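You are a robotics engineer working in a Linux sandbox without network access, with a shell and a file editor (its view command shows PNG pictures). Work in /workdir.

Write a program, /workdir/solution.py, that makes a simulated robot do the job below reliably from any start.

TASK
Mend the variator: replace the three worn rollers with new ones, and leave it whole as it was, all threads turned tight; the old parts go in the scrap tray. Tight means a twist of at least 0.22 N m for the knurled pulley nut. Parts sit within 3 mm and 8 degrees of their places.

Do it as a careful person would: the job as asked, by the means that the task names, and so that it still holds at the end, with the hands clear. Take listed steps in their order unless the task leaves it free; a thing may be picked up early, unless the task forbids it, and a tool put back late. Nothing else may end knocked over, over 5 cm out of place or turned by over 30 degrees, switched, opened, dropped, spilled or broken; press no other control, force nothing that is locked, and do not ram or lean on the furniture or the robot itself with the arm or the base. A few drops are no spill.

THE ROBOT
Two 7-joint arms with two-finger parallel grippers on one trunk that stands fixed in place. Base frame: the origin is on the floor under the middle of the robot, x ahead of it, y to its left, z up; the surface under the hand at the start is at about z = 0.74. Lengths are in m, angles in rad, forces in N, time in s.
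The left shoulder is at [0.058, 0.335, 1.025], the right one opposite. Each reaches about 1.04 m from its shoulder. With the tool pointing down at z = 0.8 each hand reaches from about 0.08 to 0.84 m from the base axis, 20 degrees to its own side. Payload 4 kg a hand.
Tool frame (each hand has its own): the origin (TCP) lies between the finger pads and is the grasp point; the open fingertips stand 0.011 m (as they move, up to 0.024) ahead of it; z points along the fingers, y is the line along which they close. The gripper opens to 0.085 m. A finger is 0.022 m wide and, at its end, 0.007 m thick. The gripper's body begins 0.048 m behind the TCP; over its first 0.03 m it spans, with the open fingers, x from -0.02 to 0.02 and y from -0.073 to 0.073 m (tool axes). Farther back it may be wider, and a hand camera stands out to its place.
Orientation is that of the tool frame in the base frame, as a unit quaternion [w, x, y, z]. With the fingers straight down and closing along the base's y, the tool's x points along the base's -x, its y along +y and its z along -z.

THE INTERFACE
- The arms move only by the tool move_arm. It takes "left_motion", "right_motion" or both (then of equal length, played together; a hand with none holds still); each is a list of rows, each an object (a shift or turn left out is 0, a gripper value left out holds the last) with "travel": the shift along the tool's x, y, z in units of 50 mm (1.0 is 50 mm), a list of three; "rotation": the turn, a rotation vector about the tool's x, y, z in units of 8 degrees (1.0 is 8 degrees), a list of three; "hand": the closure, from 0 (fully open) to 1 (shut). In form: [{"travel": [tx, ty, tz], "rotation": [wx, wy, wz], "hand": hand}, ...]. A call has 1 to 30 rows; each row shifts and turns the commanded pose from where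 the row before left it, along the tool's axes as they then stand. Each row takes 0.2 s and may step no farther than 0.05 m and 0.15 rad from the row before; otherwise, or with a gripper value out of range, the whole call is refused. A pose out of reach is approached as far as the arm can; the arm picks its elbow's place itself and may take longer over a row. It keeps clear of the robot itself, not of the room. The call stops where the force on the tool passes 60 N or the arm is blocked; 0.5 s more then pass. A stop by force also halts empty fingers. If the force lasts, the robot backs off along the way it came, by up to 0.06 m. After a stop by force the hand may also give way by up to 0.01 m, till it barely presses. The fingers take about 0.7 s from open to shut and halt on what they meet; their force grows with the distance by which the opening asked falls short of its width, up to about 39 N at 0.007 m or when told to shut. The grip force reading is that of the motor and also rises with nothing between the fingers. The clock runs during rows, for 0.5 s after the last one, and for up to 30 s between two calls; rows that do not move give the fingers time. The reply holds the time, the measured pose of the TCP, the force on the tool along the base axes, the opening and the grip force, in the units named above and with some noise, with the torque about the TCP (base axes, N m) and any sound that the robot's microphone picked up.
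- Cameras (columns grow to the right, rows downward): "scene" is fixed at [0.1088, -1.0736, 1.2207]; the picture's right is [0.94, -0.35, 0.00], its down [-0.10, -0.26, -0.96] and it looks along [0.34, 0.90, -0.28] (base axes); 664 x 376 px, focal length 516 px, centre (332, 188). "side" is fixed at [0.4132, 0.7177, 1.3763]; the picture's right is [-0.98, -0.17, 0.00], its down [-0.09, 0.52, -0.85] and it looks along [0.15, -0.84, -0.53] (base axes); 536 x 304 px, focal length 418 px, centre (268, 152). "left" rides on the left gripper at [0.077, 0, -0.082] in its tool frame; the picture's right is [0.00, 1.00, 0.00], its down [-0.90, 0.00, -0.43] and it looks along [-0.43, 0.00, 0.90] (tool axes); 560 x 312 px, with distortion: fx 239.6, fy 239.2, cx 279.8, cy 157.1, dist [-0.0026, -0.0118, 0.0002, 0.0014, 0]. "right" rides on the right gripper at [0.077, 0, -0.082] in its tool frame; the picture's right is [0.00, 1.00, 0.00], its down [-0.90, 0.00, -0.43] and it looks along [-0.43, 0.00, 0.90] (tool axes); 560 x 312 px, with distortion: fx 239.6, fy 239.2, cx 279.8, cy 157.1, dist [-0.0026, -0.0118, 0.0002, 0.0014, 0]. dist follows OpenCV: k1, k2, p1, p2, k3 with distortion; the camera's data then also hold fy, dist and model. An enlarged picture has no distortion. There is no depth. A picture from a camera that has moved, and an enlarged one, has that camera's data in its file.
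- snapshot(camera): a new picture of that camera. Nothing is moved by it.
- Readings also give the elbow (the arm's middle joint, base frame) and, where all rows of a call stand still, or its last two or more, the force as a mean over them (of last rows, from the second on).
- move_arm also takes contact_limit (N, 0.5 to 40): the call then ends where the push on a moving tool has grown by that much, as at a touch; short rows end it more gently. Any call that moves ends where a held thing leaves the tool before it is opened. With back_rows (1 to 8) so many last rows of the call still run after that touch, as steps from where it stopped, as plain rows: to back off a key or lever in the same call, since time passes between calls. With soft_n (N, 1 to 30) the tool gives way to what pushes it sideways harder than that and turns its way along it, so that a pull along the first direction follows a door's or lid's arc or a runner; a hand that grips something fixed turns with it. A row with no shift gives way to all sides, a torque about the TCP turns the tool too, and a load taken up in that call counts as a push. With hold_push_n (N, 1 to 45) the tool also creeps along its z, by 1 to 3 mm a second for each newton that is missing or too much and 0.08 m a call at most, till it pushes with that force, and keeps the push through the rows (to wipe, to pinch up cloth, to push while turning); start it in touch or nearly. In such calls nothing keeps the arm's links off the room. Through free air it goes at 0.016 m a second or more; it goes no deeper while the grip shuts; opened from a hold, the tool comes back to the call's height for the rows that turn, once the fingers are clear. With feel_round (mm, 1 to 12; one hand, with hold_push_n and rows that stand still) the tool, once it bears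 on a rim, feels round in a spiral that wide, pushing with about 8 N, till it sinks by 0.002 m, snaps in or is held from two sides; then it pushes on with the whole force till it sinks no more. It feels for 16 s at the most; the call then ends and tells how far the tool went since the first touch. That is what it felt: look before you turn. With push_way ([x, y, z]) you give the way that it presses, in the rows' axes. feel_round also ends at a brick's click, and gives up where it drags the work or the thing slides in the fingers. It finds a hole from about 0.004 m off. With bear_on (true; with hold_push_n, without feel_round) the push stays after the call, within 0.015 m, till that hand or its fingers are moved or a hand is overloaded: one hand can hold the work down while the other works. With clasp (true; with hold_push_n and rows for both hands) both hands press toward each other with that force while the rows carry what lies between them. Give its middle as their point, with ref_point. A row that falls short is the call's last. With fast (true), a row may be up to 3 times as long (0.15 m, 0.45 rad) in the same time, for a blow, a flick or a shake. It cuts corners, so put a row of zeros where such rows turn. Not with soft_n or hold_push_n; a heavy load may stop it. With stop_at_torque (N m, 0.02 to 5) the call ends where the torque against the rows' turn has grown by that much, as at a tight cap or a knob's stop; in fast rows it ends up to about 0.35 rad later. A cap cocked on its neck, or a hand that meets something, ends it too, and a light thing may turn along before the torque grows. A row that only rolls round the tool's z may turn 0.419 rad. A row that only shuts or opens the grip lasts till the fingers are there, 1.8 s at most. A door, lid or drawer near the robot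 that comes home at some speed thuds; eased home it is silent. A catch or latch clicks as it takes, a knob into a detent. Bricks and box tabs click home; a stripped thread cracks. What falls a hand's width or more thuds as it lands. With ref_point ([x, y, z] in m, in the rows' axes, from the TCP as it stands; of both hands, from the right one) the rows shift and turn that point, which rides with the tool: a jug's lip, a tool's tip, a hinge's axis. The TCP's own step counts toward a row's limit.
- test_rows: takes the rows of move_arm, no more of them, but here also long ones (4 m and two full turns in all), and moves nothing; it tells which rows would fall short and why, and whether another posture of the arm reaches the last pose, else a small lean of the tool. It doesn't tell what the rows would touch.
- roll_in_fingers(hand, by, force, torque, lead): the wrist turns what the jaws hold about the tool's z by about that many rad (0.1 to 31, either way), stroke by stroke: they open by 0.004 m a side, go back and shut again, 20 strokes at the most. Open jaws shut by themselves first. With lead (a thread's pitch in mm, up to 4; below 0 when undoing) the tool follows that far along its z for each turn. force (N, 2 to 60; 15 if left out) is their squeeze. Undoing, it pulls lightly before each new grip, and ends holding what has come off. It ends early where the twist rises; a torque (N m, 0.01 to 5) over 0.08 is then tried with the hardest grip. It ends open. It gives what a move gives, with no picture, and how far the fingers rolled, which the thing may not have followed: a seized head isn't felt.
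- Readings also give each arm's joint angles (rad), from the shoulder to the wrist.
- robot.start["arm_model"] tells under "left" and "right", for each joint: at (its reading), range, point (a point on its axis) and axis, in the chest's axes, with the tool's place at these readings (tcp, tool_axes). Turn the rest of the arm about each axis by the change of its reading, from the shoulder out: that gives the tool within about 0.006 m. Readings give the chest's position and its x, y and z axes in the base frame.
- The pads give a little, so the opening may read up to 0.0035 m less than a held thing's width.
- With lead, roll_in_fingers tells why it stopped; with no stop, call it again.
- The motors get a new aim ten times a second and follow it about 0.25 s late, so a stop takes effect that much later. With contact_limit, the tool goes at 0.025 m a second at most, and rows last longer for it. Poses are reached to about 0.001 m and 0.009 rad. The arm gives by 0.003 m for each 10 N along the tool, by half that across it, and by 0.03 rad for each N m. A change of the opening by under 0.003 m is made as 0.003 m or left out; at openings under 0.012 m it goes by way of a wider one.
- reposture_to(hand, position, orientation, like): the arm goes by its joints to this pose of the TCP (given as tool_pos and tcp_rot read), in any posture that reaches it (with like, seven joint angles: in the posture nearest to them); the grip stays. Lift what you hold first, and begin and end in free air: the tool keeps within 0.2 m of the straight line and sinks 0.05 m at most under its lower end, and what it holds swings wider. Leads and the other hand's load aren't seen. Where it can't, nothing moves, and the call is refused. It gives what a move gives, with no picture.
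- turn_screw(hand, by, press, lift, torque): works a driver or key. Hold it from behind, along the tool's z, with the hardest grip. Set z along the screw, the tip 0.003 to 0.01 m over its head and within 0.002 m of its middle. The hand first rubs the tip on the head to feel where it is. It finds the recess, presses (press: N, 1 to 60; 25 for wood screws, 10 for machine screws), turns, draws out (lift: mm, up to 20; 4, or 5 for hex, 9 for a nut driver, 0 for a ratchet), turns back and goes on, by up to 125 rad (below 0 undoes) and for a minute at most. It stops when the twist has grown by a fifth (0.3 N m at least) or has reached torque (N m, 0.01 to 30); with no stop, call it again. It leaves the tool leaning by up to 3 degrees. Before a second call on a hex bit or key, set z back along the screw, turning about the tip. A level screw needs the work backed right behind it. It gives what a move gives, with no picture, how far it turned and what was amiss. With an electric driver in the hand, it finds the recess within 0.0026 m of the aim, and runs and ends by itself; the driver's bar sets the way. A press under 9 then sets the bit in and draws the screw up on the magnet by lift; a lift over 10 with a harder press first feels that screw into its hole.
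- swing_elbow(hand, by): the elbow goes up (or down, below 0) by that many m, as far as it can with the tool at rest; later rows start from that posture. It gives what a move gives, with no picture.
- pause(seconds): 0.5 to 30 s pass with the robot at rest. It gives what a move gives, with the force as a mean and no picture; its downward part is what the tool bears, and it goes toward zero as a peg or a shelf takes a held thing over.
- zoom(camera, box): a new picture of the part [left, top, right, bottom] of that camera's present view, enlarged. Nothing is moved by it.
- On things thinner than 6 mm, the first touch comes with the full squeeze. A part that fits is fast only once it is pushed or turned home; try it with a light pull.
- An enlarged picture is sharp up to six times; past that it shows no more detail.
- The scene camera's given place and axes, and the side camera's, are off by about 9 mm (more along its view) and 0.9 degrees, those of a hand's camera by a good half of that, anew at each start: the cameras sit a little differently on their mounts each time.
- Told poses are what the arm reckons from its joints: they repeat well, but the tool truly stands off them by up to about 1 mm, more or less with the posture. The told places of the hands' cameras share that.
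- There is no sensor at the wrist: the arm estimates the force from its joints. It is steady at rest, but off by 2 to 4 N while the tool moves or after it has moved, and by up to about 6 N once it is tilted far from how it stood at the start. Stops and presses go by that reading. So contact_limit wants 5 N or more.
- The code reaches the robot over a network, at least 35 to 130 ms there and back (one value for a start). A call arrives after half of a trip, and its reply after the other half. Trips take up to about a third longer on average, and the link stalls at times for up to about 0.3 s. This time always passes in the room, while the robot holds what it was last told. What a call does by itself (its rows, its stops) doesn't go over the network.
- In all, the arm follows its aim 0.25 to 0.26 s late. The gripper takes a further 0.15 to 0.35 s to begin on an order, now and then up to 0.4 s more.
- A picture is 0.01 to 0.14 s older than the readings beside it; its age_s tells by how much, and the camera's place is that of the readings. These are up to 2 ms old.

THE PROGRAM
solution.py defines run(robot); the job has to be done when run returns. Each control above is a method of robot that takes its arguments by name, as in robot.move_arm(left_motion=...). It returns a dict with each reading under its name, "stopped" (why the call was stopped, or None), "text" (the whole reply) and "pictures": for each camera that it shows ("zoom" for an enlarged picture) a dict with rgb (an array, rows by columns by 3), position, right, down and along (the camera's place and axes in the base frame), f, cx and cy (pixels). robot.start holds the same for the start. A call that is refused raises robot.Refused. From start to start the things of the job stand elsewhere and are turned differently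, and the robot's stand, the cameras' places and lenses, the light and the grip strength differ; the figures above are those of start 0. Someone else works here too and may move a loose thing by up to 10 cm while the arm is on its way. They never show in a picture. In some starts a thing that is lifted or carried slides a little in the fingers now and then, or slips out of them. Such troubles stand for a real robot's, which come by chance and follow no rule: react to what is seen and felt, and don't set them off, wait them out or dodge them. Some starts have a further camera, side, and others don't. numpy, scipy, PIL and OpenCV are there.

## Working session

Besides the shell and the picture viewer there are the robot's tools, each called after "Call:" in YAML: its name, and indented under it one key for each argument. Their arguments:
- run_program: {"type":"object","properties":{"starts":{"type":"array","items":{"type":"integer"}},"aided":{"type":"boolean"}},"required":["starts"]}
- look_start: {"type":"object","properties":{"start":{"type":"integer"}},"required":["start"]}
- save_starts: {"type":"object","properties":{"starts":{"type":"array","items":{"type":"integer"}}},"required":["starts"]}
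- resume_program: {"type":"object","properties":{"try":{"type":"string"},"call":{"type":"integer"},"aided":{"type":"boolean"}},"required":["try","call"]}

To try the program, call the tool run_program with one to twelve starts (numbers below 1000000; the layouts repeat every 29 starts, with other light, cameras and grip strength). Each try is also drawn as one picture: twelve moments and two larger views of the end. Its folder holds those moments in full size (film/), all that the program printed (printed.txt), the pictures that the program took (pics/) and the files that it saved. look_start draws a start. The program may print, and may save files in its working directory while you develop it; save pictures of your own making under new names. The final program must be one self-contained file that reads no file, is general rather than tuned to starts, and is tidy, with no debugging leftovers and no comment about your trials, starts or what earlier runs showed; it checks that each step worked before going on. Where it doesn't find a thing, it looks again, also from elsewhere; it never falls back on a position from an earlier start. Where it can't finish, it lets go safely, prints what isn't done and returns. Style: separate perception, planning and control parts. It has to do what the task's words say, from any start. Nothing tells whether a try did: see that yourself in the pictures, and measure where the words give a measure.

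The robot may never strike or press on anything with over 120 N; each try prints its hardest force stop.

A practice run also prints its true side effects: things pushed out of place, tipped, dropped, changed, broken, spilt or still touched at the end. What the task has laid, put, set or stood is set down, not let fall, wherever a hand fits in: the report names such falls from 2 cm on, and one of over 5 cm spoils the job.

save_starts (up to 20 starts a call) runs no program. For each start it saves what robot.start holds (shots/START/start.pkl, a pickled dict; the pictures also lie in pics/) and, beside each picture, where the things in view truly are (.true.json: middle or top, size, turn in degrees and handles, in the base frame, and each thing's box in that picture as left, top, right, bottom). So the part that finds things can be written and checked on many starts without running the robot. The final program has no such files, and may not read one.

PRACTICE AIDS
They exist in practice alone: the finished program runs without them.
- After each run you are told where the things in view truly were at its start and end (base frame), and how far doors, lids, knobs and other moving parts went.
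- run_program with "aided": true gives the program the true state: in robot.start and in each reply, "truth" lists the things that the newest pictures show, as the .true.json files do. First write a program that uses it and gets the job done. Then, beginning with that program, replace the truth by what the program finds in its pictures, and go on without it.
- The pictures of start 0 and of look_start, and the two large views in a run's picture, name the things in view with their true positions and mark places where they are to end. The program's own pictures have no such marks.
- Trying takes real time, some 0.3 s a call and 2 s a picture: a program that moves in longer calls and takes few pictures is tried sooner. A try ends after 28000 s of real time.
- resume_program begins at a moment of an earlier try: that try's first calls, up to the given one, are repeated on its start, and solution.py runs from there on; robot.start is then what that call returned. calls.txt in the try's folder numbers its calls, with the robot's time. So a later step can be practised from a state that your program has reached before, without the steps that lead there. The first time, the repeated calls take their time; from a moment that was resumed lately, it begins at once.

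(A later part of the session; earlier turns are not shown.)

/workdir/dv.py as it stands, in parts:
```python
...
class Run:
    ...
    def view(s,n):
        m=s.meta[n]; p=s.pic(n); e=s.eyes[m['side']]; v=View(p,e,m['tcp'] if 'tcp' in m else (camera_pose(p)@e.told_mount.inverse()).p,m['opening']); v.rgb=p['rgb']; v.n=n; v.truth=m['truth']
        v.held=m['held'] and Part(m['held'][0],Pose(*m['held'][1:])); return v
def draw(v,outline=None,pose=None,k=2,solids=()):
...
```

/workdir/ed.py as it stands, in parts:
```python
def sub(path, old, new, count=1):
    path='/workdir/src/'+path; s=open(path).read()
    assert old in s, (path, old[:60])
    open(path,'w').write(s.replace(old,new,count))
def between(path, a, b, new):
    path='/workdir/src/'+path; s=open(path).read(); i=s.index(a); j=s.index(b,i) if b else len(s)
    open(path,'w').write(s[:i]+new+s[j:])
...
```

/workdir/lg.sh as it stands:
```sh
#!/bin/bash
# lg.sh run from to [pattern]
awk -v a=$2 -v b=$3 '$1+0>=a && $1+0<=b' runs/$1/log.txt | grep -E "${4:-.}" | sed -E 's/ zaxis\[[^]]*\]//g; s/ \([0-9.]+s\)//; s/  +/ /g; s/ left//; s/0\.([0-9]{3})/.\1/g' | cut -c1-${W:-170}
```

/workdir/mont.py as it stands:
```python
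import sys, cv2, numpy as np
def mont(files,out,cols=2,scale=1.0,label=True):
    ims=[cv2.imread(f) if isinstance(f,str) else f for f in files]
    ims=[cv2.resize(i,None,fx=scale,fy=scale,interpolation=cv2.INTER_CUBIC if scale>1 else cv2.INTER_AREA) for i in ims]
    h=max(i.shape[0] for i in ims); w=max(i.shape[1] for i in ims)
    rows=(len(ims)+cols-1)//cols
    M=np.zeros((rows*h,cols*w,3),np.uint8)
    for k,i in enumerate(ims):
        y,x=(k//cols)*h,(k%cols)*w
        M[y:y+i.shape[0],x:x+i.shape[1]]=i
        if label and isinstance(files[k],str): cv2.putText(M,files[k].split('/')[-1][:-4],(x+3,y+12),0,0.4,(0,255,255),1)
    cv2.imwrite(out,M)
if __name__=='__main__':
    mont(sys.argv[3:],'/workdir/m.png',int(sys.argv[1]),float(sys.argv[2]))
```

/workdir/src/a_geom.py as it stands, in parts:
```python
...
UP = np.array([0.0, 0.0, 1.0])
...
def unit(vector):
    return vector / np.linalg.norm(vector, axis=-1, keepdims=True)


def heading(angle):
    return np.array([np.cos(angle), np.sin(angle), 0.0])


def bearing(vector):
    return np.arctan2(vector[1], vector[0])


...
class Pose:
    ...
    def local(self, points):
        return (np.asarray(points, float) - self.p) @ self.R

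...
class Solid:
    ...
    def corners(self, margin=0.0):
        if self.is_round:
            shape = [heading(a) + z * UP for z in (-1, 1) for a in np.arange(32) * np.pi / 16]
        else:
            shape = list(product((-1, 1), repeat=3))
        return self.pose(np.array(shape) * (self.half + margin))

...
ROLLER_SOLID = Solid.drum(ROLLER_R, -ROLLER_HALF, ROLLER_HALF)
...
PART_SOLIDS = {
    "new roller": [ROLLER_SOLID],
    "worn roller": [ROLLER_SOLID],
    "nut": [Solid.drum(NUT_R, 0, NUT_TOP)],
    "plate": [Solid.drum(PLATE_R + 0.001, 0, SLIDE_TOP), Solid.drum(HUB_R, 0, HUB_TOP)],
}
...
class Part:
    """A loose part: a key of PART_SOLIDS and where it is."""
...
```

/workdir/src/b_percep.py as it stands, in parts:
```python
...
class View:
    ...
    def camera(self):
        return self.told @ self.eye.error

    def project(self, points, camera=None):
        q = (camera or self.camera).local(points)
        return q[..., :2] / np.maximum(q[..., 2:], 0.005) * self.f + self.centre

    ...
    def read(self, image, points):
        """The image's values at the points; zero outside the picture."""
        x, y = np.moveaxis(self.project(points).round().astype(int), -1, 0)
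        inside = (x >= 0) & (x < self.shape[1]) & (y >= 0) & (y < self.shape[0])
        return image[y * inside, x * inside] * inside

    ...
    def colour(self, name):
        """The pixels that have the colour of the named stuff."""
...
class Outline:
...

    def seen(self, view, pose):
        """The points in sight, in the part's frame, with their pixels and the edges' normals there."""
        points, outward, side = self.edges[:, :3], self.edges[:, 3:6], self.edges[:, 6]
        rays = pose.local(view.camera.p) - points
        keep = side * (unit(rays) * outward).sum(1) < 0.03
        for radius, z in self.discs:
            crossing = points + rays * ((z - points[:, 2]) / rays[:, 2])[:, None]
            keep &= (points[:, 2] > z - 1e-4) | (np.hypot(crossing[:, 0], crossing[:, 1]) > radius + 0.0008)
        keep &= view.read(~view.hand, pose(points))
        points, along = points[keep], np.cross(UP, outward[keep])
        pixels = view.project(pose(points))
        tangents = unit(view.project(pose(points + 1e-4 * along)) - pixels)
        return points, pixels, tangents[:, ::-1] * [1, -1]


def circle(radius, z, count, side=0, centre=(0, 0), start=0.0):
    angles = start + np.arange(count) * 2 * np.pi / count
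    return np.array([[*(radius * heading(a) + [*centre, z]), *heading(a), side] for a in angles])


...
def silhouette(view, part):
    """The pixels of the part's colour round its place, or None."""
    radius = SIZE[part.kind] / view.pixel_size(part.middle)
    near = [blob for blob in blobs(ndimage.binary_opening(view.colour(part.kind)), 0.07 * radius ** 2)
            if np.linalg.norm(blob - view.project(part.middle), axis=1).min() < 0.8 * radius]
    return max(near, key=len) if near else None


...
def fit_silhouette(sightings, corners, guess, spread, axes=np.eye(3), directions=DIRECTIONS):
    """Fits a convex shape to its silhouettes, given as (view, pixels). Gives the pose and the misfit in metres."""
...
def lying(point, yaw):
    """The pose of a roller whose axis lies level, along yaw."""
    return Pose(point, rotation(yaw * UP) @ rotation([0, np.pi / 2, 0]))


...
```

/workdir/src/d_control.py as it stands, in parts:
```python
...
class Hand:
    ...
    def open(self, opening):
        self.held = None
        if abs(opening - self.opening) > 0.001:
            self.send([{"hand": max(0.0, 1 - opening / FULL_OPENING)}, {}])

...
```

```bash
cd /workdir && for s in 0 1 9 10 14 17 19 22 23 27 38; do echo == $s; grep -h "DROP" runs/022_start$s/log.txt | cut -c1-260; done
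```

```text
== 0
 310.1 #70     DROP plate row 4 variator [0.6594 0.0601 0.7395] [([0.515, 0.023, 0.748], 180)]
 344.1 #88     DROP worn roller row 6 variator [0.6594 0.0601 0.7395] [([0.66, 0.022, 0.801], 0), ([0.778, 0.05, 0.749], 90), ([0.627, 0.079, 0.801], 0)]
 592.4 #242    DROP new roller row 13 variator [0.6594 0.0601 0.7395] [([0.692, 0.079, 0.801], 68), ([0.685, 0.021, 0.804], 138), ([0.628, 0.079, 0.801], 1)]
 865.7 #416    DROP new roller row 4 variator [0.6594 0.0601 0.7395] [([0.692, 0.079, 0.801], 68), ([0.548, -0.047, 0.749], 90), ([0.628, 0.079, 0.802], 1)]
== 1
 378.2 #107    DROP worn roller row 5 variator [0.6096 0.1101 0.7395] [([0.61, 0.072, 0.801], 0), ([0.65, -0.052, 0.749], 90)]
 806.6 #389    DROP new roller row 20 variator [0.6096 0.1101 0.7395] [([0.577, 0.128, 0.801], 0), ([0.61, 0.072, 0.801], 3), ([0.642, 0.129, 0.801], 0)]
 927.9 #466    DROP plate row 12 variator [0.6096 0.1101 0.7395] [([0.444, 0.078, 0.748], 180)]
== 9
 297.1 #64     DROP nut row 10 variator [0.61   0.0603 0.7405] [([0.608, 0.195, 0.747], 0)]
 565.4 #231    DROP new roller row 8 variator [0.61   0.0603 0.7405] [([0.577, 0.078, 0.801], 0), ([0.643, 0.079, 0.801], 45), ([0.555, -0.251, 0.749], 90)]
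== 10
 446.4 #144    DROP new roller row 19 variator [0.6596 0.06   0.7402] [([0.775, -0.029, 0.751], 0), ([0.692, 0.08, 0.804], 130), ([0.765, 0.02, 0.751], 0)]
 536.3 #197    DROP new roller row 1 variator [0.6596 0.06   0.7402] [([0.775, -0.029, 0.751], 0), ([0.808, 0.128, 0.752], 99), ([0.765, 0.02, 0.751], 0)]
 578.5 #223    DROP new roller row 13 variator [0.6596 0.06   0.7402] [([0.775, -0.029, 0.751], 0), ([0.808, 0.128, 0.752], 99), ([0.684, 0.098, 0.804], 64)]
 789.8 #351    DROP new roller row 9 variator [0.6596 0.06   0.7402] [([0.775, -0.029, 0.751], 0), ([0.795, 0.088, 0.752], 31), ([0.693, 0.079, 0.801], 45)]
== 14
 571.2 #227    DROP plate row 1 variator [0.6603 0.1099 0.7405] [([0.564, 0.319, 0.748], 0)]
 605.1 #250    DROP plate row 0 variator [0.6603 0.1099 0.7405] [([0.563, 0.319, 0.748], 0)]
== 17
 589.0 #236    DROP new roller row 26 variator [0.6597 0.1593 0.7409] [([0.627, 0.179, 0.801], 0), ([0.681, 0.119, 0.804], 104), ([0.693, 0.18, 0.801], 0)]
 820.0 #373    DROP plate row 13 variator [0.6597 0.1593 0.7409] [([0.555, 0.156, 0.78], 35)]
 939.1 #443    DROP nut row 6 variator [0.6597 0.1593 0.7409] [([0.658, 0.209, 0.825], 6)]
== 19
 330.1 #82     DROP plate row 1 variator [0.6597 0.2102 0.7394] [([0.66, 0.21, 0.83], 0)]
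 521.9 #190    DROP worn roller row 2 variator [0.6597 0.2102 0.7394] [([0.67, 0.1, 0.752], 86)]
== 22
== 23
 391.8 #104    DROP worn roller row 0 variator [ 0.6594 -0.0404  0.7391] [([0.66, -0.078, 0.801], 0), ([0.684, 0.001, 0.804], 123)]
== 27
 280.8 #53     DROP nut row 2 variator [0.6591 0.1592 0.7398] [([0.658, 0.192, 0.824], 0)]
 364.4 #109    DROP plate row 4 variator [0.6591 0.1592 0.7398] [([0.694, 0.317, 0.748], 180)]
 396.0 #126    DROP worn roller row 6 variator [0.6591 0.1592 0.7398] [([0.66, 0.122, 0.801], 0), ([0.669, 0.075, 0.752], 36), ([0.627, 0.179, 0.801], 0)]
== 38
 299.3 #68     DROP nut row 2 variator [0.6098 0.0605 0.7403] [([0.635, 0.091, 0.832], 90)]
```

```bash
cd /workdir && cat > /tmp/v.py <<'EOF'
from dv import *
r=Run('022_start2'); ims=[]
part=Part('new roller',lying([.5177,.1085,.7504],np.radians(82.4)))
for n in (158,160,163,174):
    v=r.view(n); im=draw(v,k=1,solids=part.solids); ims.append(im)
    m=v.colour('new roller'); ims.append(np.dstack([m*255,v.hand*120,m*255]).astype(np.uint8))
    px=silhouette(v,part)
    if px is not None:
        pose,mis=fit_silhouette([(v,px)],ROLLER_SOLID.corners(),part.pose,[.002,.002,0,0,0,.03]); print(n,pose.p,mis,len(px))
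mont(ims,'m.png',2)
EOF
PYTHONPATH=. python3 /tmp/v.py
```

```text
Traceback (most recent call last):
  File "/tmp/v.py", line 1, in <module>
    from dv import *
  File "/workdir/dv.py", line 3, in <module>
    from mont import mont
  File "/workdir/mont.py", line 1, in <module>
    import sys, cv2, numpy as np
ModuleNotFoundError: No module named 'cv2'
```

View /workdir/m.png

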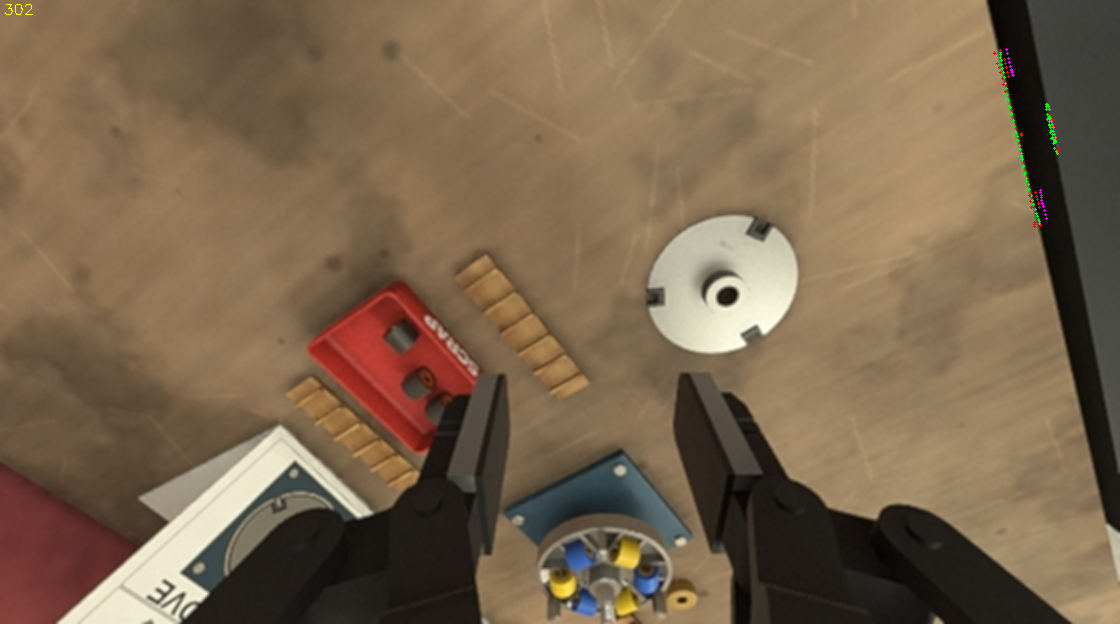

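```bash
cd /workdir && cp /tmp/v.py v_.py && python3 v_.py
```

```text
158 [0.5176 0.1083 0.7504] 0.00011253237231689694 8675
160 [0.5177 0.1087 0.7504] 0.00010028247827957396 9224
163 [0.516  0.1087 0.7504] 0.0017510696452927332 10983
174 [0.5159 0.1091 0.7504] 0.0018732397079302499 10864
```

View /workdir/m.png

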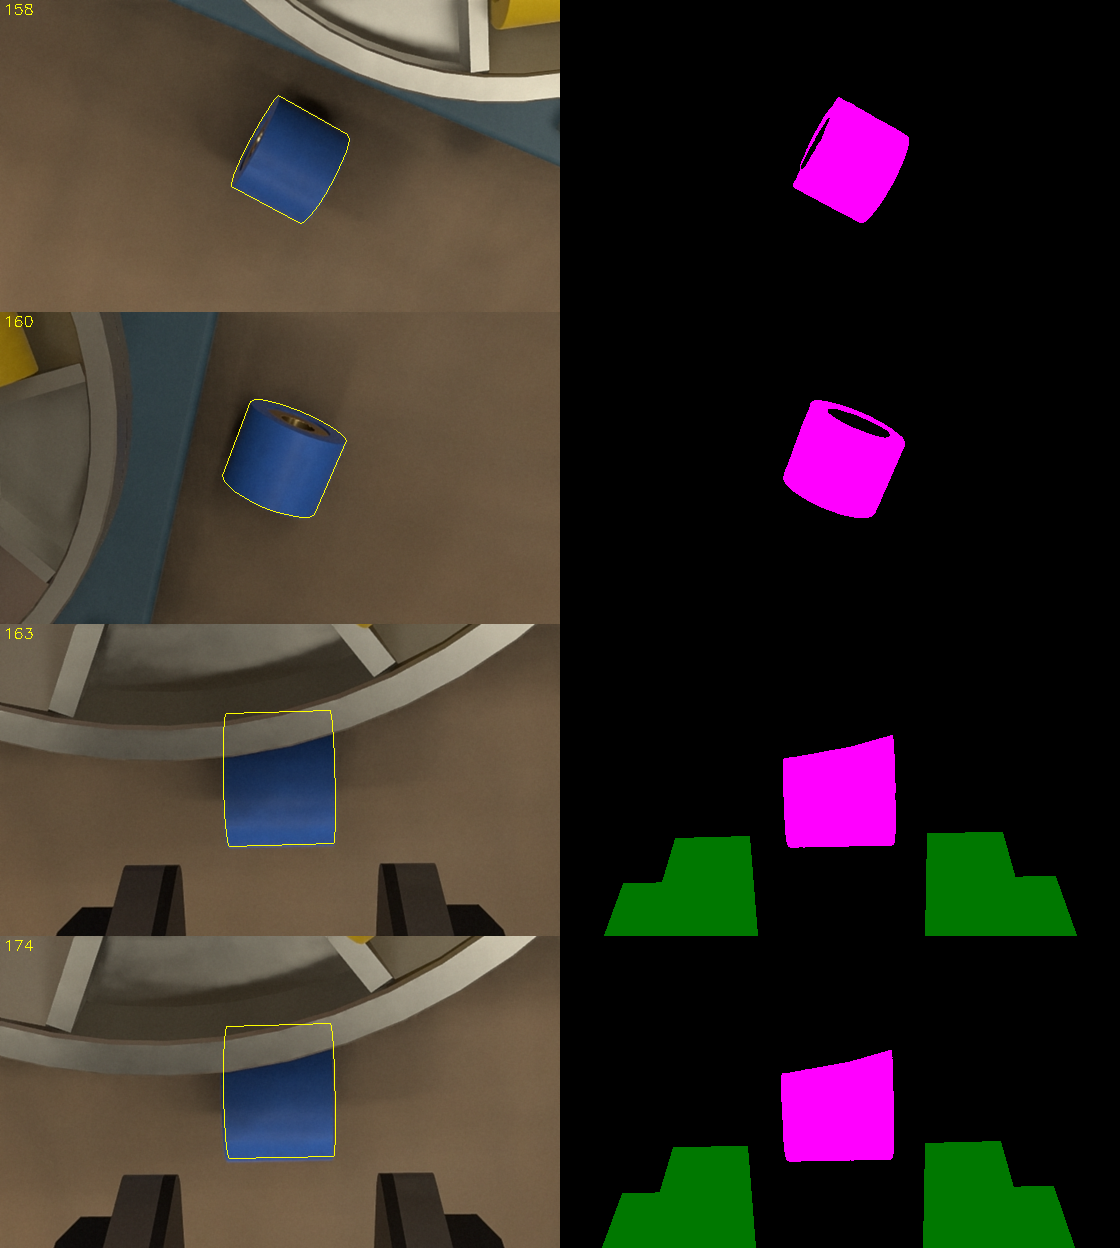

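```bash
cd /workdir && W=230 ./lg.sh 022_start22 318 364 "." | grep -v "straighten\|rest " | head -50; echo; W=230 ./lg.sh 022_start38 299 330 "." | grep -v "straighten\|rest "| head -40
```

```text
 318.6 #75 travel P(.6095,.0596,.8875|y-26.6) at P(.6099,.0594,.8867|y-26.3) tw3.19/3.15 o.0448 F[0.1, -0.1, -1.3]
 318.6 #76 on_axis V76 plate P(.6095,.0596,.8140|y-0.0) -> P(.6095,.0596,.8144|y0.0) agree 0.86 TRUE err_mm [-0.5 -0.4 0.9] yaw -90.0 tilt 0
 318.6 #76 hover_over -> plate:P(.6095,.0596,.8144|y0.0) 
 320.6 #77 arrive P(.6095,.0596,.8679|y-26.6) errs [ 0.2 -0.3 0.4]
 323.0 #78 touch P(.6095,.0596,.8429|y-26.6) .0030 -> False err_mm [ 0.1 -0.6 -0.5] F[1.2, -0.3, -2.0]
 324.8 #79 grip plate:P(.6095,.0596,.8144|y0.0) .0314 at P(.6100,.0598,.8438|y-26.6) tw3.19/3.14 o.0301 F[1.5, -0.5, -2.6]
 327.6 #80 touch P(.6100,.0598,.8838|y-26.6) .0040 -> False err_mm [-0.3 -0.2 0.7] F[1.0, -0.6, -4.9]
 327.6 #80 put_aside
 327.6 #80 put_down P(.5482,.3364,.7694|y3.2) bench
 329.2 #81 >> move_arm ['stopped in row 4 (left hand): the held thing the tool; the commanded pose is now the measured one']
 330.3 #82 !! TROUBLE travel the plate slipped out of the fingers
 330.3 #82 recover 
 331.9 #83 find_missing 
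 331.9 #83 search [.6026 .091 .8946]
 331.9 #83 inspect [0.54 0.08 0.74] .3400
 333.7 #84 travel P(.4601,.1215,.9705|y-28.0) at P(.4601,.1215,.9704|y-27.8) tw3.19/3.15 o.0301 F[1.3, -0.5, -0.8]
 333.7 #85 match_plate [V85] [ .1383 -.1323 0.74 ] .0500 [0. .025] 
 333.7 #85 spot_plate V85 mask .7400 
 333.7 #85 note V85 [plate] tray P(.6469,-.1674,.7400|y90.0) leaflet [.8193 .0706 0.74 ] new[0.5 0.16] new[.746 .075] new[ .408 -.152] nut[.596 .208]
 333.7 #85 inspect [0.7 0.08 0.74] .3400
 338.2 #86 travel P(.6783,.0877,.9864|y-21.7) at P(.6780,.0870,.9861|y-21.9) tw3.17/3.15 o.0301 F[2.8, -0.1, -0.8]
 338.2 #87 spot_plate V87 mask .7400 
 338.2 #87 note V87 [plate] tray P(.6446,-.1703,.7400|y89.5) leaflet [.8193 .0706 0.74 ] new[0.5 0.16] new[.746 .075] new[ .408 -.152] nut[.596 .208]
 338.2 #87 inspect [0.46 0.08 0.74] .3400
 340.4 #88 travel P(.4692,.0731,.9872|y-32.5) at P(.4692,.0735,.9880|y-32.5) tw3.20/3.14 o.0301 F[2.7, 0.5, -2.0]
 340.4 #89 match_plate [V89] [.4565 .7383 0.74 ] .0500 [0. .025] 
 340.4 #89 match_plate [V89] [.1292 .2941 0.74 ] .0500 [0. .025] 
 340.4 #89 spot_plate V89 mask .7400 
 340.4 #89 note V89 [plate] tray P(.6446,-.1703,.7400|y89.5) leaflet [.8193 .0706 0.74 ] new[0.5 0.16] new[.746 .075] new[ .408 -.152] nut[.596 .208]
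 340.4 #89 inspect [ 0.78 -0.08 0.74] .3400
 348.3 #90 travel P(.7016,-.0358,.9705|y-30.0) at P(.7017,-.0353,.9684|y-29.8) tw3.20/3.14 o.0301 F[2.7, 0.1, -1.4]
 348.3 #91 spot_plate V91 mask .7400 
 348.3 #91 note V91 [plate] tray P(.6453,-.1683,.7400|y89.8) leaflet [.8193 .0706 0.74 ] new[0.5 0.16] new[.746 .075] new[ .408 -.152] nut[.596 .208]
 348.3 #91 inspect [0.38 0.24 0.74] .3400
 351.5 #92 travel P(.3908,.2359,.9872|y-16.6) at P(.3910,.2361,.9883|y-16.6) tw3.15/3.15 o.0301 F[3.0, -1.4, -1.0]
 351.5 #93 match_plate [V93] [.0684 .3471 0.74 ] .0500 [0. .025] -> P(.0515,.3401,.7700|y-6.1) agree 0.61 TRUE err_mm [-558.5 280.1 -51.5] yaw -95.0 tilt 0
 351.5 #93 spot_plate V93 mask .7400 -> P(.0515,.3401,.7700|y-6.1) 
 351.5 #93 note V93 [plate] tray P(.6453,-.1683,.7400|y89.8) leaflet [.8193 .0706 0.74 ] new[0.5 0.16] new[.746 .075] new[ .408 -.152] nut[.596 .208] pla[.052 0.34 ]
 351.5 #93 search -> True 
 351.5 #93 look_in_channels 
 351.5 #93 two_views [.6095 .0596 .8014] .0700 .0700
 357.2 #94 travel P(.5850,.0709,.9036|y-26.6) at P(.5856,.0698,.9039|y-26.5) tw3.20/3.14 o.0301 F[0.8, -0.4, -1.3]
 360.9 #96 travel P(.6243,.0823,.9036|y-124.8) at P(.6236,.0822,.9040|y-125.0) tw1.61/1.38 o.0301 F[1.2, 1.1, -1.3]
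 360.9 #97 two_views -> [V95, V97] 
 360.9 #97 slot_contents [V95, V97] P(.6095,.0596,.7400|y-0.0) -> [None, None, None, None, None, None] 
 360.9 #97 !! TROUBLE look_in_channels the channels do not look as they should
 360.9 #97 recover 
 360.9 #97 look_in_channels 
 360.9 #97 two_views [.6095 .0596 .8014] .0700 .0700
 362.1 #98 travel P(.6243,.0823,.9036|y-124.8) at P(.6243,.0827,.9037|y-125.0) tw1.60/1.38 o.0301 F[1.1, -0.5, 0.2]

 299.3 #68 DROP nut row 2 variator [.6098 .0605 .7403] [([.635, .091, .832], 90)]
 300.9 #69 !! TROUBLE travel the nut slipped out of the fingers
 300.9 #69 recover 
 304.4 #71 find_missing 
 304.4 #71 search [.6074 .0897 .8796]
 304.4 #71 inspect [0.54 0.08 .7403] .3400
 305.9 #72 travel P(.5393,.0917,.9880|y94.8) at P(.5394,.0914,.9880|y94.8) tw5.07/5.27 o.0300 F[-0.3, -0.4, 0.3]
 305.9 #73 note V73 [nut] tray P(.6433,-.1672,.7403|y80.6) leaflet [.756 .0566 .7403] new[ .684 -.027] new[ .419 -.062] new[.718 .116]
 305.9 #73 inspect [0.62 0. .7403] .3400
 311.7 #74 travel P(.6218,-.0115,.9880|y-79.9) at P(.6213,-.0116,.9874|y-80.2) tw2.34/2.29 o.0300 F[0.0, 1.4, 0.0]
 311.7 #75 note V75 [nut] tray P(.6433,-.1672,.7403|y80.6) leaflet [.756 .0566 .7403] new[ .684 -.027] new[ .419 -.062] new[.718 .116]
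 311.7 #75 inspect [0.62 0.24 .7403] .3400
 314.0 #76 travel P(.6259,.2299,.9880|y-58.7) at P(.6253,.2310,.9887|y-58.4) tw2.35/2.30 o.0300 F[-1.4, 0.2, -0.4]
 314.0 #77 note V77 [nut] tray P(.6433,-.1672,.7403|y80.6) leaflet [.756 .0566 .7403] new[ .684 -.027] new[ .419 -.062] new[.718 .116]
 314.0 #77 inspect [ 0.7 -0.08 .7403] .3400
 316.5 #78 travel P(.6438,-.0544,.9805|y-83.1) at P(.6434,-.0558,.9786|y-83.2) tw2.39/2.30 o.0300 F[-1.1, 0.4, -0.1]
 316.5 #79 note V79 [nut] tray P(.6433,-.1672,.7403|y80.6) leaflet [.756 .0566 .7403] new[ .684 -.027] new[ .419 -.062] new[.718 .116] nut[.636 .166]
 316.5 #79 search -> True 
 316.5 #79 take_off_plate 
 316.5 #79 hover_over plate
 320.7 #81 travel P(.6098,.0605,.8878|y-26.5) at P(.6103,.0610,.8881|y-26.8) tw3.14/3.13 o.0449 F[0.1, -0.3, -0.4]
 320.7 #82 on_axis V82 plate P(.6098,.0605,.8143|y-0.1) -> P(.6098,.0605,.8147|y0.1) agree 0.71 TRUE err_mm [-0.2 0.5 1.2] yaw -90.0 tilt 0
 320.7 #82 hover_over -> plate:P(.6098,.0605,.8147|y0.1) 
 324.1 #84 arrive P(.6098,.0605,.8681|y-26.5) errs [-0.6 0.5 0.5] [ 0.2 -1.1 -1. ]
 327.0 #86 touch P(.6098,.0605,.8431|y-26.5) .0030 -> True err_mm [ 0.8 -0.3 -20. ] F[-0.9, -0.6, 0.6]
 327.0 #86 !! TROUBLE take_off_plate the fingers met something over the plate
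 327.0 #86 recover 
 328.9 #87 take_off_plate 
 328.9 #87 hover_over plate
 329.9 #88 travel P(.6098,.0605,.8878|y-26.5) at P(.6093,.0604,.8873|y-26.3) tw3.15/3.15 o.0449 F[-0.5, -1.4, -1.6]
 329.9 #89 on_axis V89 plate P(.6098,.0605,.8143|y-0.1) -> P(.6098,.0605,.8147|y0.0) agree 0.77 TRUE err_mm [-1.2 0.5 1.2] yaw -90.0 tilt 0
 329.9 #89 hover_over -> plate:P(.6098,.0605,.8147|y0.0) 
```

```bash
cd /workdir && W=250 ./lg.sh 022_start1 378 450 "note|TROUBLE|spot_|locate|put_down|take |grip" | sed -E 's/tray P.*leaflet [^]]*\]//' | head -30; echo; W=200 ./lg.sh 022_start23 391 575 "TROUBLE|spot_|locate|put_down|take|grip|touch|DROP" | head -30; echo;  W=200 ./lg.sh 022_start27 396 470 "TROUBLE|spot_|locate|put_down|take|grip|touch|DROP" | head -30
```

```text
 379.6 #108 !! TROUBLE travel the worn roller slipped out of the fingers
 382.4 #111 note V111 [worn roller]  new[.523 .063] new[.725 .152] new[ .465 -.079] nut[.596 .256] pla[.404 .032] wor[ .617 -.112]
 385.0 #113 note V113 [worn roller]  new[.523 .063] new[.725 .152] new[ .465 -.079] nut[.596 .256] pla[.404 .032] wor[ .619 -.123]
 387.8 #115 note V115 [worn roller]  new[.523 .063] new[.725 .152] new[ .465 -.079] nut[.596 .256] pla[.404 .032] wor[ .619 -.123]
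 390.3 #117 note V117 [worn roller]  new[.523 .063] new[.725 .152] new[ .465 -.079] nut[.596 .256] pla[.404 .032] wor[ .619 -.123]
 392.6 #119 note V119 [worn roller]  new[.523 .063] new[.725 .152] new[ .465 -.079] nut[.596 .256] pla[.404 .032] wor[ .619 -.123]
 395.0 #121 note V121 [worn roller]  new[.523 .063] new[.725 .152] new[ .465 -.079] nut[.596 .256] pla[.404 .032] wor[ .623 -.106]
 399.8 #123 note V123 [worn roller]  new[.523 .063] new[.727 .144] new[ .465 -.079] nut[.596 .256] pla[.404 .032] wor[ .623 -.106]
 401.7 #125 note V125 [worn roller]  new[.523 .063] new[.727 .144] new[ .465 -.079] nut[.596 .256] pla[.404 .032] wor[ .623 -.106]
 408.1 #129 spot_lump [V127, V129] worn roller mask [Solid(pose=<<run_path>.Pose object at 0x7f302b8ef470>, half=array([.0115, .0115, .009 ]), is_round=True)] -> [[.6717 .1075 .8255], .2881] TRUE err_mm [61.7 35.5 24.5] yaw -90.0 tilt 0
 408.1 #129 !! TROUBLE find_missing a worn roller cannot be found
 410.2 #131 note V131 [worn roller]  new[.523 .063] new[.727 .144] new[ .465 -.079] nut[.596 .256] pla[.404 .032] wor[ .617 -.114]
 411.9 #133 note V133 [worn roller]  new[.523 .063] new[.724 .151] new[ .465 -.079] nut[.596 .256] pla[.404 .032] wor[ .617 -.114]
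 414.3 #135 note V135 [worn roller]  new[.523 .063] new[.724 .151] new[ .465 -.079] nut[.596 .256] pla[.404 .032] wor[ .619 -.108]
 417.1 #137 note V137 [worn roller]  new[.523 .063] new[.724 .151] new[ .465 -.079] nut[.596 .256] pla[.404 .032] wor[ .619 -.108]
 420.6 #139 note V139 [worn roller]  new[.523 .063] new[.724 .151] new[ .465 -.079] nut[.596 .256] pla[.404 .032] wor[ .619 -.108]
 424.5 #141 note V141 [worn roller]  new[.523 .063] new[.724 .151] new[ .465 -.079] nut[.596 .256] pla[.404 .032] wor[ .619 -.108]
 428.9 #143 note V143 [worn roller]  new[.523 .063] new[.724 .151] new[ .465 -.079] nut[.596 .256] pla[.404 .032] wor[ .626 -.104] wor[ .597 -.121]
 449.1 #154 grip worn roller:P(.6099,.0728,.8009|y-0.2) .0180 at P(.6099,.0759,.8250|y-90.2) tw2.21/2.00 o.0180 F[0.1, 0.2, -0.8]

 391.8 #104 DROP worn roller row 0 variator [ .6594 -.0404 .7391] [([0.66, -.078, .801], 0), ([.684, .001, .804], 123)]
 393.2 #105 !! TROUBLE travel the worn roller slipped out of the fingers
 437.8 #132 spot_lump [V130, V132] worn roller mask [Solid(pose=<<run_path>.Pose object at 0x7f743f527dd0>, half=array([.0115, .0115, .009 ]), is_round=True), Solid(pose=<<run_path>.Pose object at 0x7
 437.8 #132 take_stray worn roller:P(.6002,-.0595,.8251|y0.0)
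 447.9 #137 touch right P(.6002,-.0595,.8462|y30.0) .0030 -> False err_mm [-0.3 -0.1 0.7] F[0.7, 0.1, 0.3]
 451.2 #139 !! TROUBLE grip the fingers missed the worn roller
 499.4 #169 spot_lump [V167, V169] worn roller mask [Solid(pose=<<run_path>.Pose object at 0x7f743f527dd0>, half=array([.0115, .0115, .009 ]), is_round=True), Solid(pose=<<run_path>.Pose object at 0x7
 499.4 #169 take_stray worn roller:P(.6002,-.0595,.8251|y0.0)
 507.3 #173 touch right P(.6002,-.0595,.8462|y30.0) .0030 -> False err_mm [ 0.1 -0.1 -1. ] F[0.5, 0.0, 0.2]
 510.8 #175 !! TROUBLE grip the fingers missed the worn roller
 561.1 #205 spot_lump [V203, V205] worn roller mask [Solid(pose=<<run_path>.Pose object at 0x7f743f55dcd0>, half=array([.0115, .0115, .009 ]), is_round=True), Solid(pose=<<run_path>.Pose object at 0x7
 561.1 #205 take_stray worn roller:P(.6017,-.0625,.8251|y0.0)
 569.2 #209 touch right P(.6017,-.0625,.8462|y30.0) .0030 -> False err_mm [-0.2 -0.3 -0.3] F[1.1, -1.5, 1.4]
 572.5 #211 !! TROUBLE grip the fingers missed the worn roller

 396.0 #126 DROP worn roller row 6 variator [.6591 .1592 .7398] [([0.66, .122, .801], 0), ([.669, .075, .752], 36), ([.627, .179, .801], 0)]
 397.3 #127 !! TROUBLE travel the worn roller slipped out of the fingers
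 400.0 #130 take_stray worn roller:P(.6646,.0760,.7513|y0.0)
 405.9 #137 locate worn roller:P(.6646,.0760,.7513|y0.0) [V135, V137] .7398 -> P(.6626,.0724,.7313|y113.0) TRUE err_mm [ -6.4 -2.6 -20.7] yaw 111.0 tilt 36
 405.9 #137 take_anyhow worn roller:P(.6626,.0724,.7313|y113.0)
 405.9 #137 !! TROUBLE take_anyhow the worn roller cannot be gripped
 409.1 #139 take_stray worn roller:P(.6654,.0734,.7513|y0.0)
 419.1 #146 locate worn roller:P(.6654,.0734,.7513|y0.0) [V144, V146] .7398 
 419.1 #146 !! TROUBLE measure the worn roller is not where it was
 446.8 #166 spot_lump [V164, V166] worn roller mask [Solid(pose=<<run_path>.Pose object at 0x7f0c377efc50>, half=array([.0115, .0115, .009 ]), is_round=True), Solid(pose=<<run_path>.Pose object at 0x7
 446.8 #166 take_stray worn roller:P(.6776,.2185,.8198|y0.0)
 455.2 #171 touch P(.6776,.2185,.8409|y30.0) .0030 -> False err_mm [0.9 0.3 0.4] F[-0.8, -1.3, 2.5]
 458.1 #173 !! TROUBLE grip the fingers missed the worn roller
```

```bash
cd /workdir && cat > v_.py <<'EOF'
from dv import *
ims=[]
for d,ns in (('022_start1',(111,113)),('022_start23',(130,132)),('022_start27',(135,137)),('022_start27',(164,166))):
    r=Run(d)
    for n in ns:
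        v=r.view(n); ims.append(draw(v,k=1))
mont(ims,'m.png',2)
EOF
python3 v_.py
```

```text
(no output)
```

View /workdir/m.png

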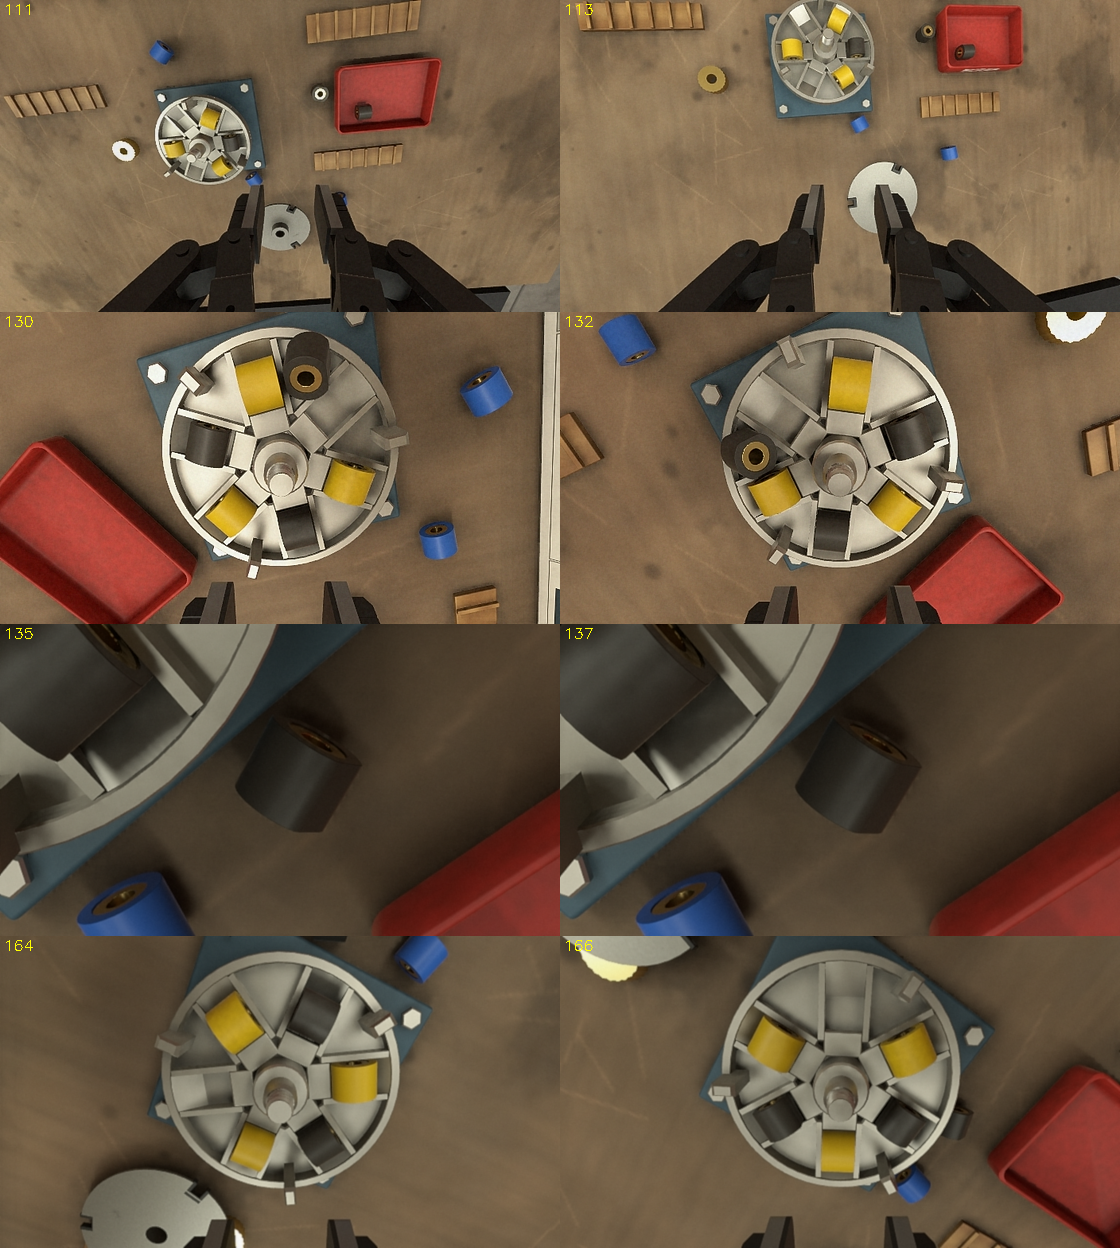

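```bash
cd /workdir && for f in runs/01[3-9]_*/log.txt runs/02*_*/log.txt; do awk -v f=$f '/ grip /{g=$1} /DROP/{d=$1} /slipped out/{ if (d+0 < $1-6) print f, "grip", g, "slip", $1, $6,$7,$8,$9}' $f; done; W=200 ./lg.sh 022_start10 845 865 "." | head -20
```

```text
runs/013_start0/log.txt grip 1530.9 slip 1535.1 the new roller slipped
runs/016_start38/log.txt grip 316.1 slip 323.8 the nut slipped out
runs/016_start57/log.txt grip 340.7 slip 346.9 the nut slipped out
runs/016_start57/log.txt grip 600.5 slip 605.5 the plate slipped out
runs/017_start38/log.txt grip 303.8 slip 312.0 the nut slipped out
runs/017_start38/log.txt grip 518.8 slip 525.3 the new roller slipped
runs/022_start10/log.txt grip 817.1 slip 821.3 the new roller slipped
runs/022_start10/log.txt grip 860.0 slip 862.5 the new roller slipped
runs/022_start22/log.txt grip 324.8 slip 330.3 the plate slipped out
 846.5 #396 travel P(.7120,.1818,.8539|y-38.8) at P(.7114,.1816,.8539|y-38.6) tw2.80/2.70 o.0300 F[0.2, -2.2, -0.5]
 846.5 #397 two_views -> [V395, V397] 
 846.5 #397 locate new roller:P(.7338,.1637,.7517|y0.0) [V395, V397] .7402 -> P(.7336,.1641,.7492|y0.0) TRUE err_mm [-0.4 0.1 0.2] yaw -93.0 tilt 90
 846.5 #397 take_anyhow new roller:P(.7336,.1641,.7492|y0.0)
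 846.5 #397 take new roller:P(.7336,.1641,.7492|y0.0) G(P(.7292,.1803,.7679|y105.0) o.035 w.023)
 854.1 #399 travel P(.7210,.2110,.7997|y105.0) at P(.7207,.2113,.7997|y105.2) tw4.35/4.23 o.0347 F[0.1, -2.2, 0.3]
 854.1 #400 locate_again new roller:P(.7336,.1641,.7492|y0.0) V400 -> P(.7339,.1626,.7492|y0.0) TRUE err_mm [-0.1 -1.4 0.2] yaw -93.0 tilt 90
 855.9 #401 arrive P(.7250,.1958,.7856|y105.0) errs [-0.4 0. 0.2]
 858.2 #402 touch P(.7296,.1787,.7679|y105.0) .0030 -> False err_mm [0.7 0.5 0.7] F[-0.4, -0.6, 0.6]
 860.0 #403 grip new roller:P(.7339,.1626,.7492|y0.0) .0230 at P(.7301,.1788,.7669|y104.8) tw4.34/4.22 o.0228 F[-0.4, -0.6, 0.6]
 861.5 #404 >> move_arm ['stopped in row 5 (left hand): the held thing the tool; the commanded pose is now the measured one']
 862.5 #405 !! TROUBLE take the new roller slipped out of the fingers
 862.5 #405 recover 
 864.0 #406 straighten at P(.7301,.1789,.7969|y104.8) tw4.38/4.27 o.0300 F[1.4, -0.4, -1.0]
 864.0 #406 straighten right at P(.4604,-.4758,1.0251|y91.9) tw5.07/5.09 o.0851 F[0.9, -0.3, -2.0]
 864.0 #406 rest right
 864.0 #406 find_missing 
 864.0 #406 search [0.73 .1789 .7968]
 864.0 #406 inspect [0.7 0.16 .7402] .3400
```

```bash
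cd /workdir && cp -r src src_bak_022 && cat ed.py && cat > e_.py <<'EOF'
from ed import *
between(B, '    def seen(self, view, pose):\n        """The points in sight, in', 'def circle(radius', '''    def facing(self, camera):
        """The points that the part itself does not hide from the camera, and the edges' directions there."""
        points, outward, side = self.edges[:, :3], self.edges[:, 3:6], self.edges[:, 6]
        rays = camera - points
        keep = side * (unit(rays) * outward).sum(1) < 0.03
        for radius, z in self.discs:
            crossing = points + rays * ((z - points[:, 2]) / rays[:, 2])[:, None]
            keep &= (points[:, 2] > z - 1e-4) | (np.hypot(crossing[:, 0], crossing[:, 1]) > radius + 0.0008)
        return points[keep], np.cross(UP, outward[keep])

    def seen(self, view, pose):
        """The points in sight, in the part's frame, with their pixels and the edges' normals there."""
        points, along = self.facing(pose.local(view.camera.p))
        keep = view.read(~view.hidden, pose(points))
        points, along = points[keep], along[keep]
        pixels = view.project(pose(points))
        tangents = unit(view.project(pose(points + 1e-4 * along)) - pixels)
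        return points, pixels, tangents[:, ::-1] * [1, -1]


class DrumOutline(Outline):
    """The edges of a roller or the nut, any way up: its silhouette, and the core in the end that shows."""

    def __init__(self, kind, core):
        self.solid, self.core = PART_SOLIDS[kind][0], core

    def facing(self, camera):
        (radius, _, half), camera = self.solid.half, camera - self.solid.pose.p
        end, graze = np.copysign(half, camera[2]), np.arccos(radius / max(radius, np.hypot(*camera[:2])))
        near_rim, far_rim = circle(radius, end, 40), circle(radius, -end, 40)
        flank = near_rim[:, 3:6] @ heading(bearing(camera)) > np.cos(graze)
        rims = np.vstack([near_rim[flank != (abs(camera[2]) > half)], far_rim[flank],
                          circle(self.core, end, 16)[:16 * (abs(unit(camera)[2]) > 0.35)]])
        count = round(9 * np.hypot(*unit(camera)[:2]))
        sides = [radius * heading(bearing(camera) + s * graze) + half * ((2 * i + 1) / count - 1) * UP
                 for s in (-1, 1) for i in range(count)]
        return (np.vstack([rims[:, :3], *sides]) + self.solid.pose.p,
                np.vstack([np.cross(UP, rims[:, 3:6]), *[UP] * len(sides)]))


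''')
import re
for f in (B,D,J,Z):
    s=open(f).read(); s=re.sub(r'\b(view|self)\.hand\b(?=( \|=|\[:\]| = self\.cover| &|,|\)))', lambda m: m.group(0) if (m.group(1)=='self' and f!=B) else m.group(1)+'.hidden', s); open(f,'w').write(s)
EOF
python3 e_.py; grep -n "\.hidden\|view\.hand" src/*.py | cut -c1-150
```

```text
def sub(path, old, new, count=1):
    path='/workdir/src/'+path; s=open(path).read()
    assert old in s, (path, old[:60])
    open(path,'w').write(s.replace(old,new,count))
def between(path, a, b, new):
    path='/workdir/src/'+path; s=open(path).read(); i=s.index(a); j=s.index(b,i) if b else len(s)
    open(path,'w').write(s[:i]+new+s[j:])
B,C,D,J,A,Z='b_percep.py','c_plan.py','d_control.py','e_job.py','a_geom.py','z_dev.py'
src/b_percep.py:172:        keep = view.read(~view.hidden, pose(points))
src/b_percep.py:372:    view.hand[:] = False
src/b_percep.py:464:        seen = sum(view.read(~view.hand, points).sum() for view in views)
src/b_percep.py:560:    other = ~view.hand & ~view.colour(ground) & (np.hypot(view.red, view.blue) > 0.075 + 0.1 * (view.light < -0.5))
src/b_percep.py:670:        open_view = ~view.hand & ~view.cover(tall, 0.002)
src/d_control.py:170:            view.hand |= view.cover(placed(self.held.solids, view.tool), 0.004)Traceback (most recent call last):
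  File "/workdir/e_.py", line 45, in <module>
    s=open(f).read(); s=re.sub(r'\b(view|self)\.hand\b(?=( \|=|\[:\]| = self\.cover| &|,|\)))', lambda m: m.group(0) if (m.group(1)=='self' and f!=B) else m.group(1)+'.hidden', s); open(f,'w').write(s)
      ~~~~^^^
FileNotFoundError: [Errno 2] No such file or directory: 'b_percep.py'
```

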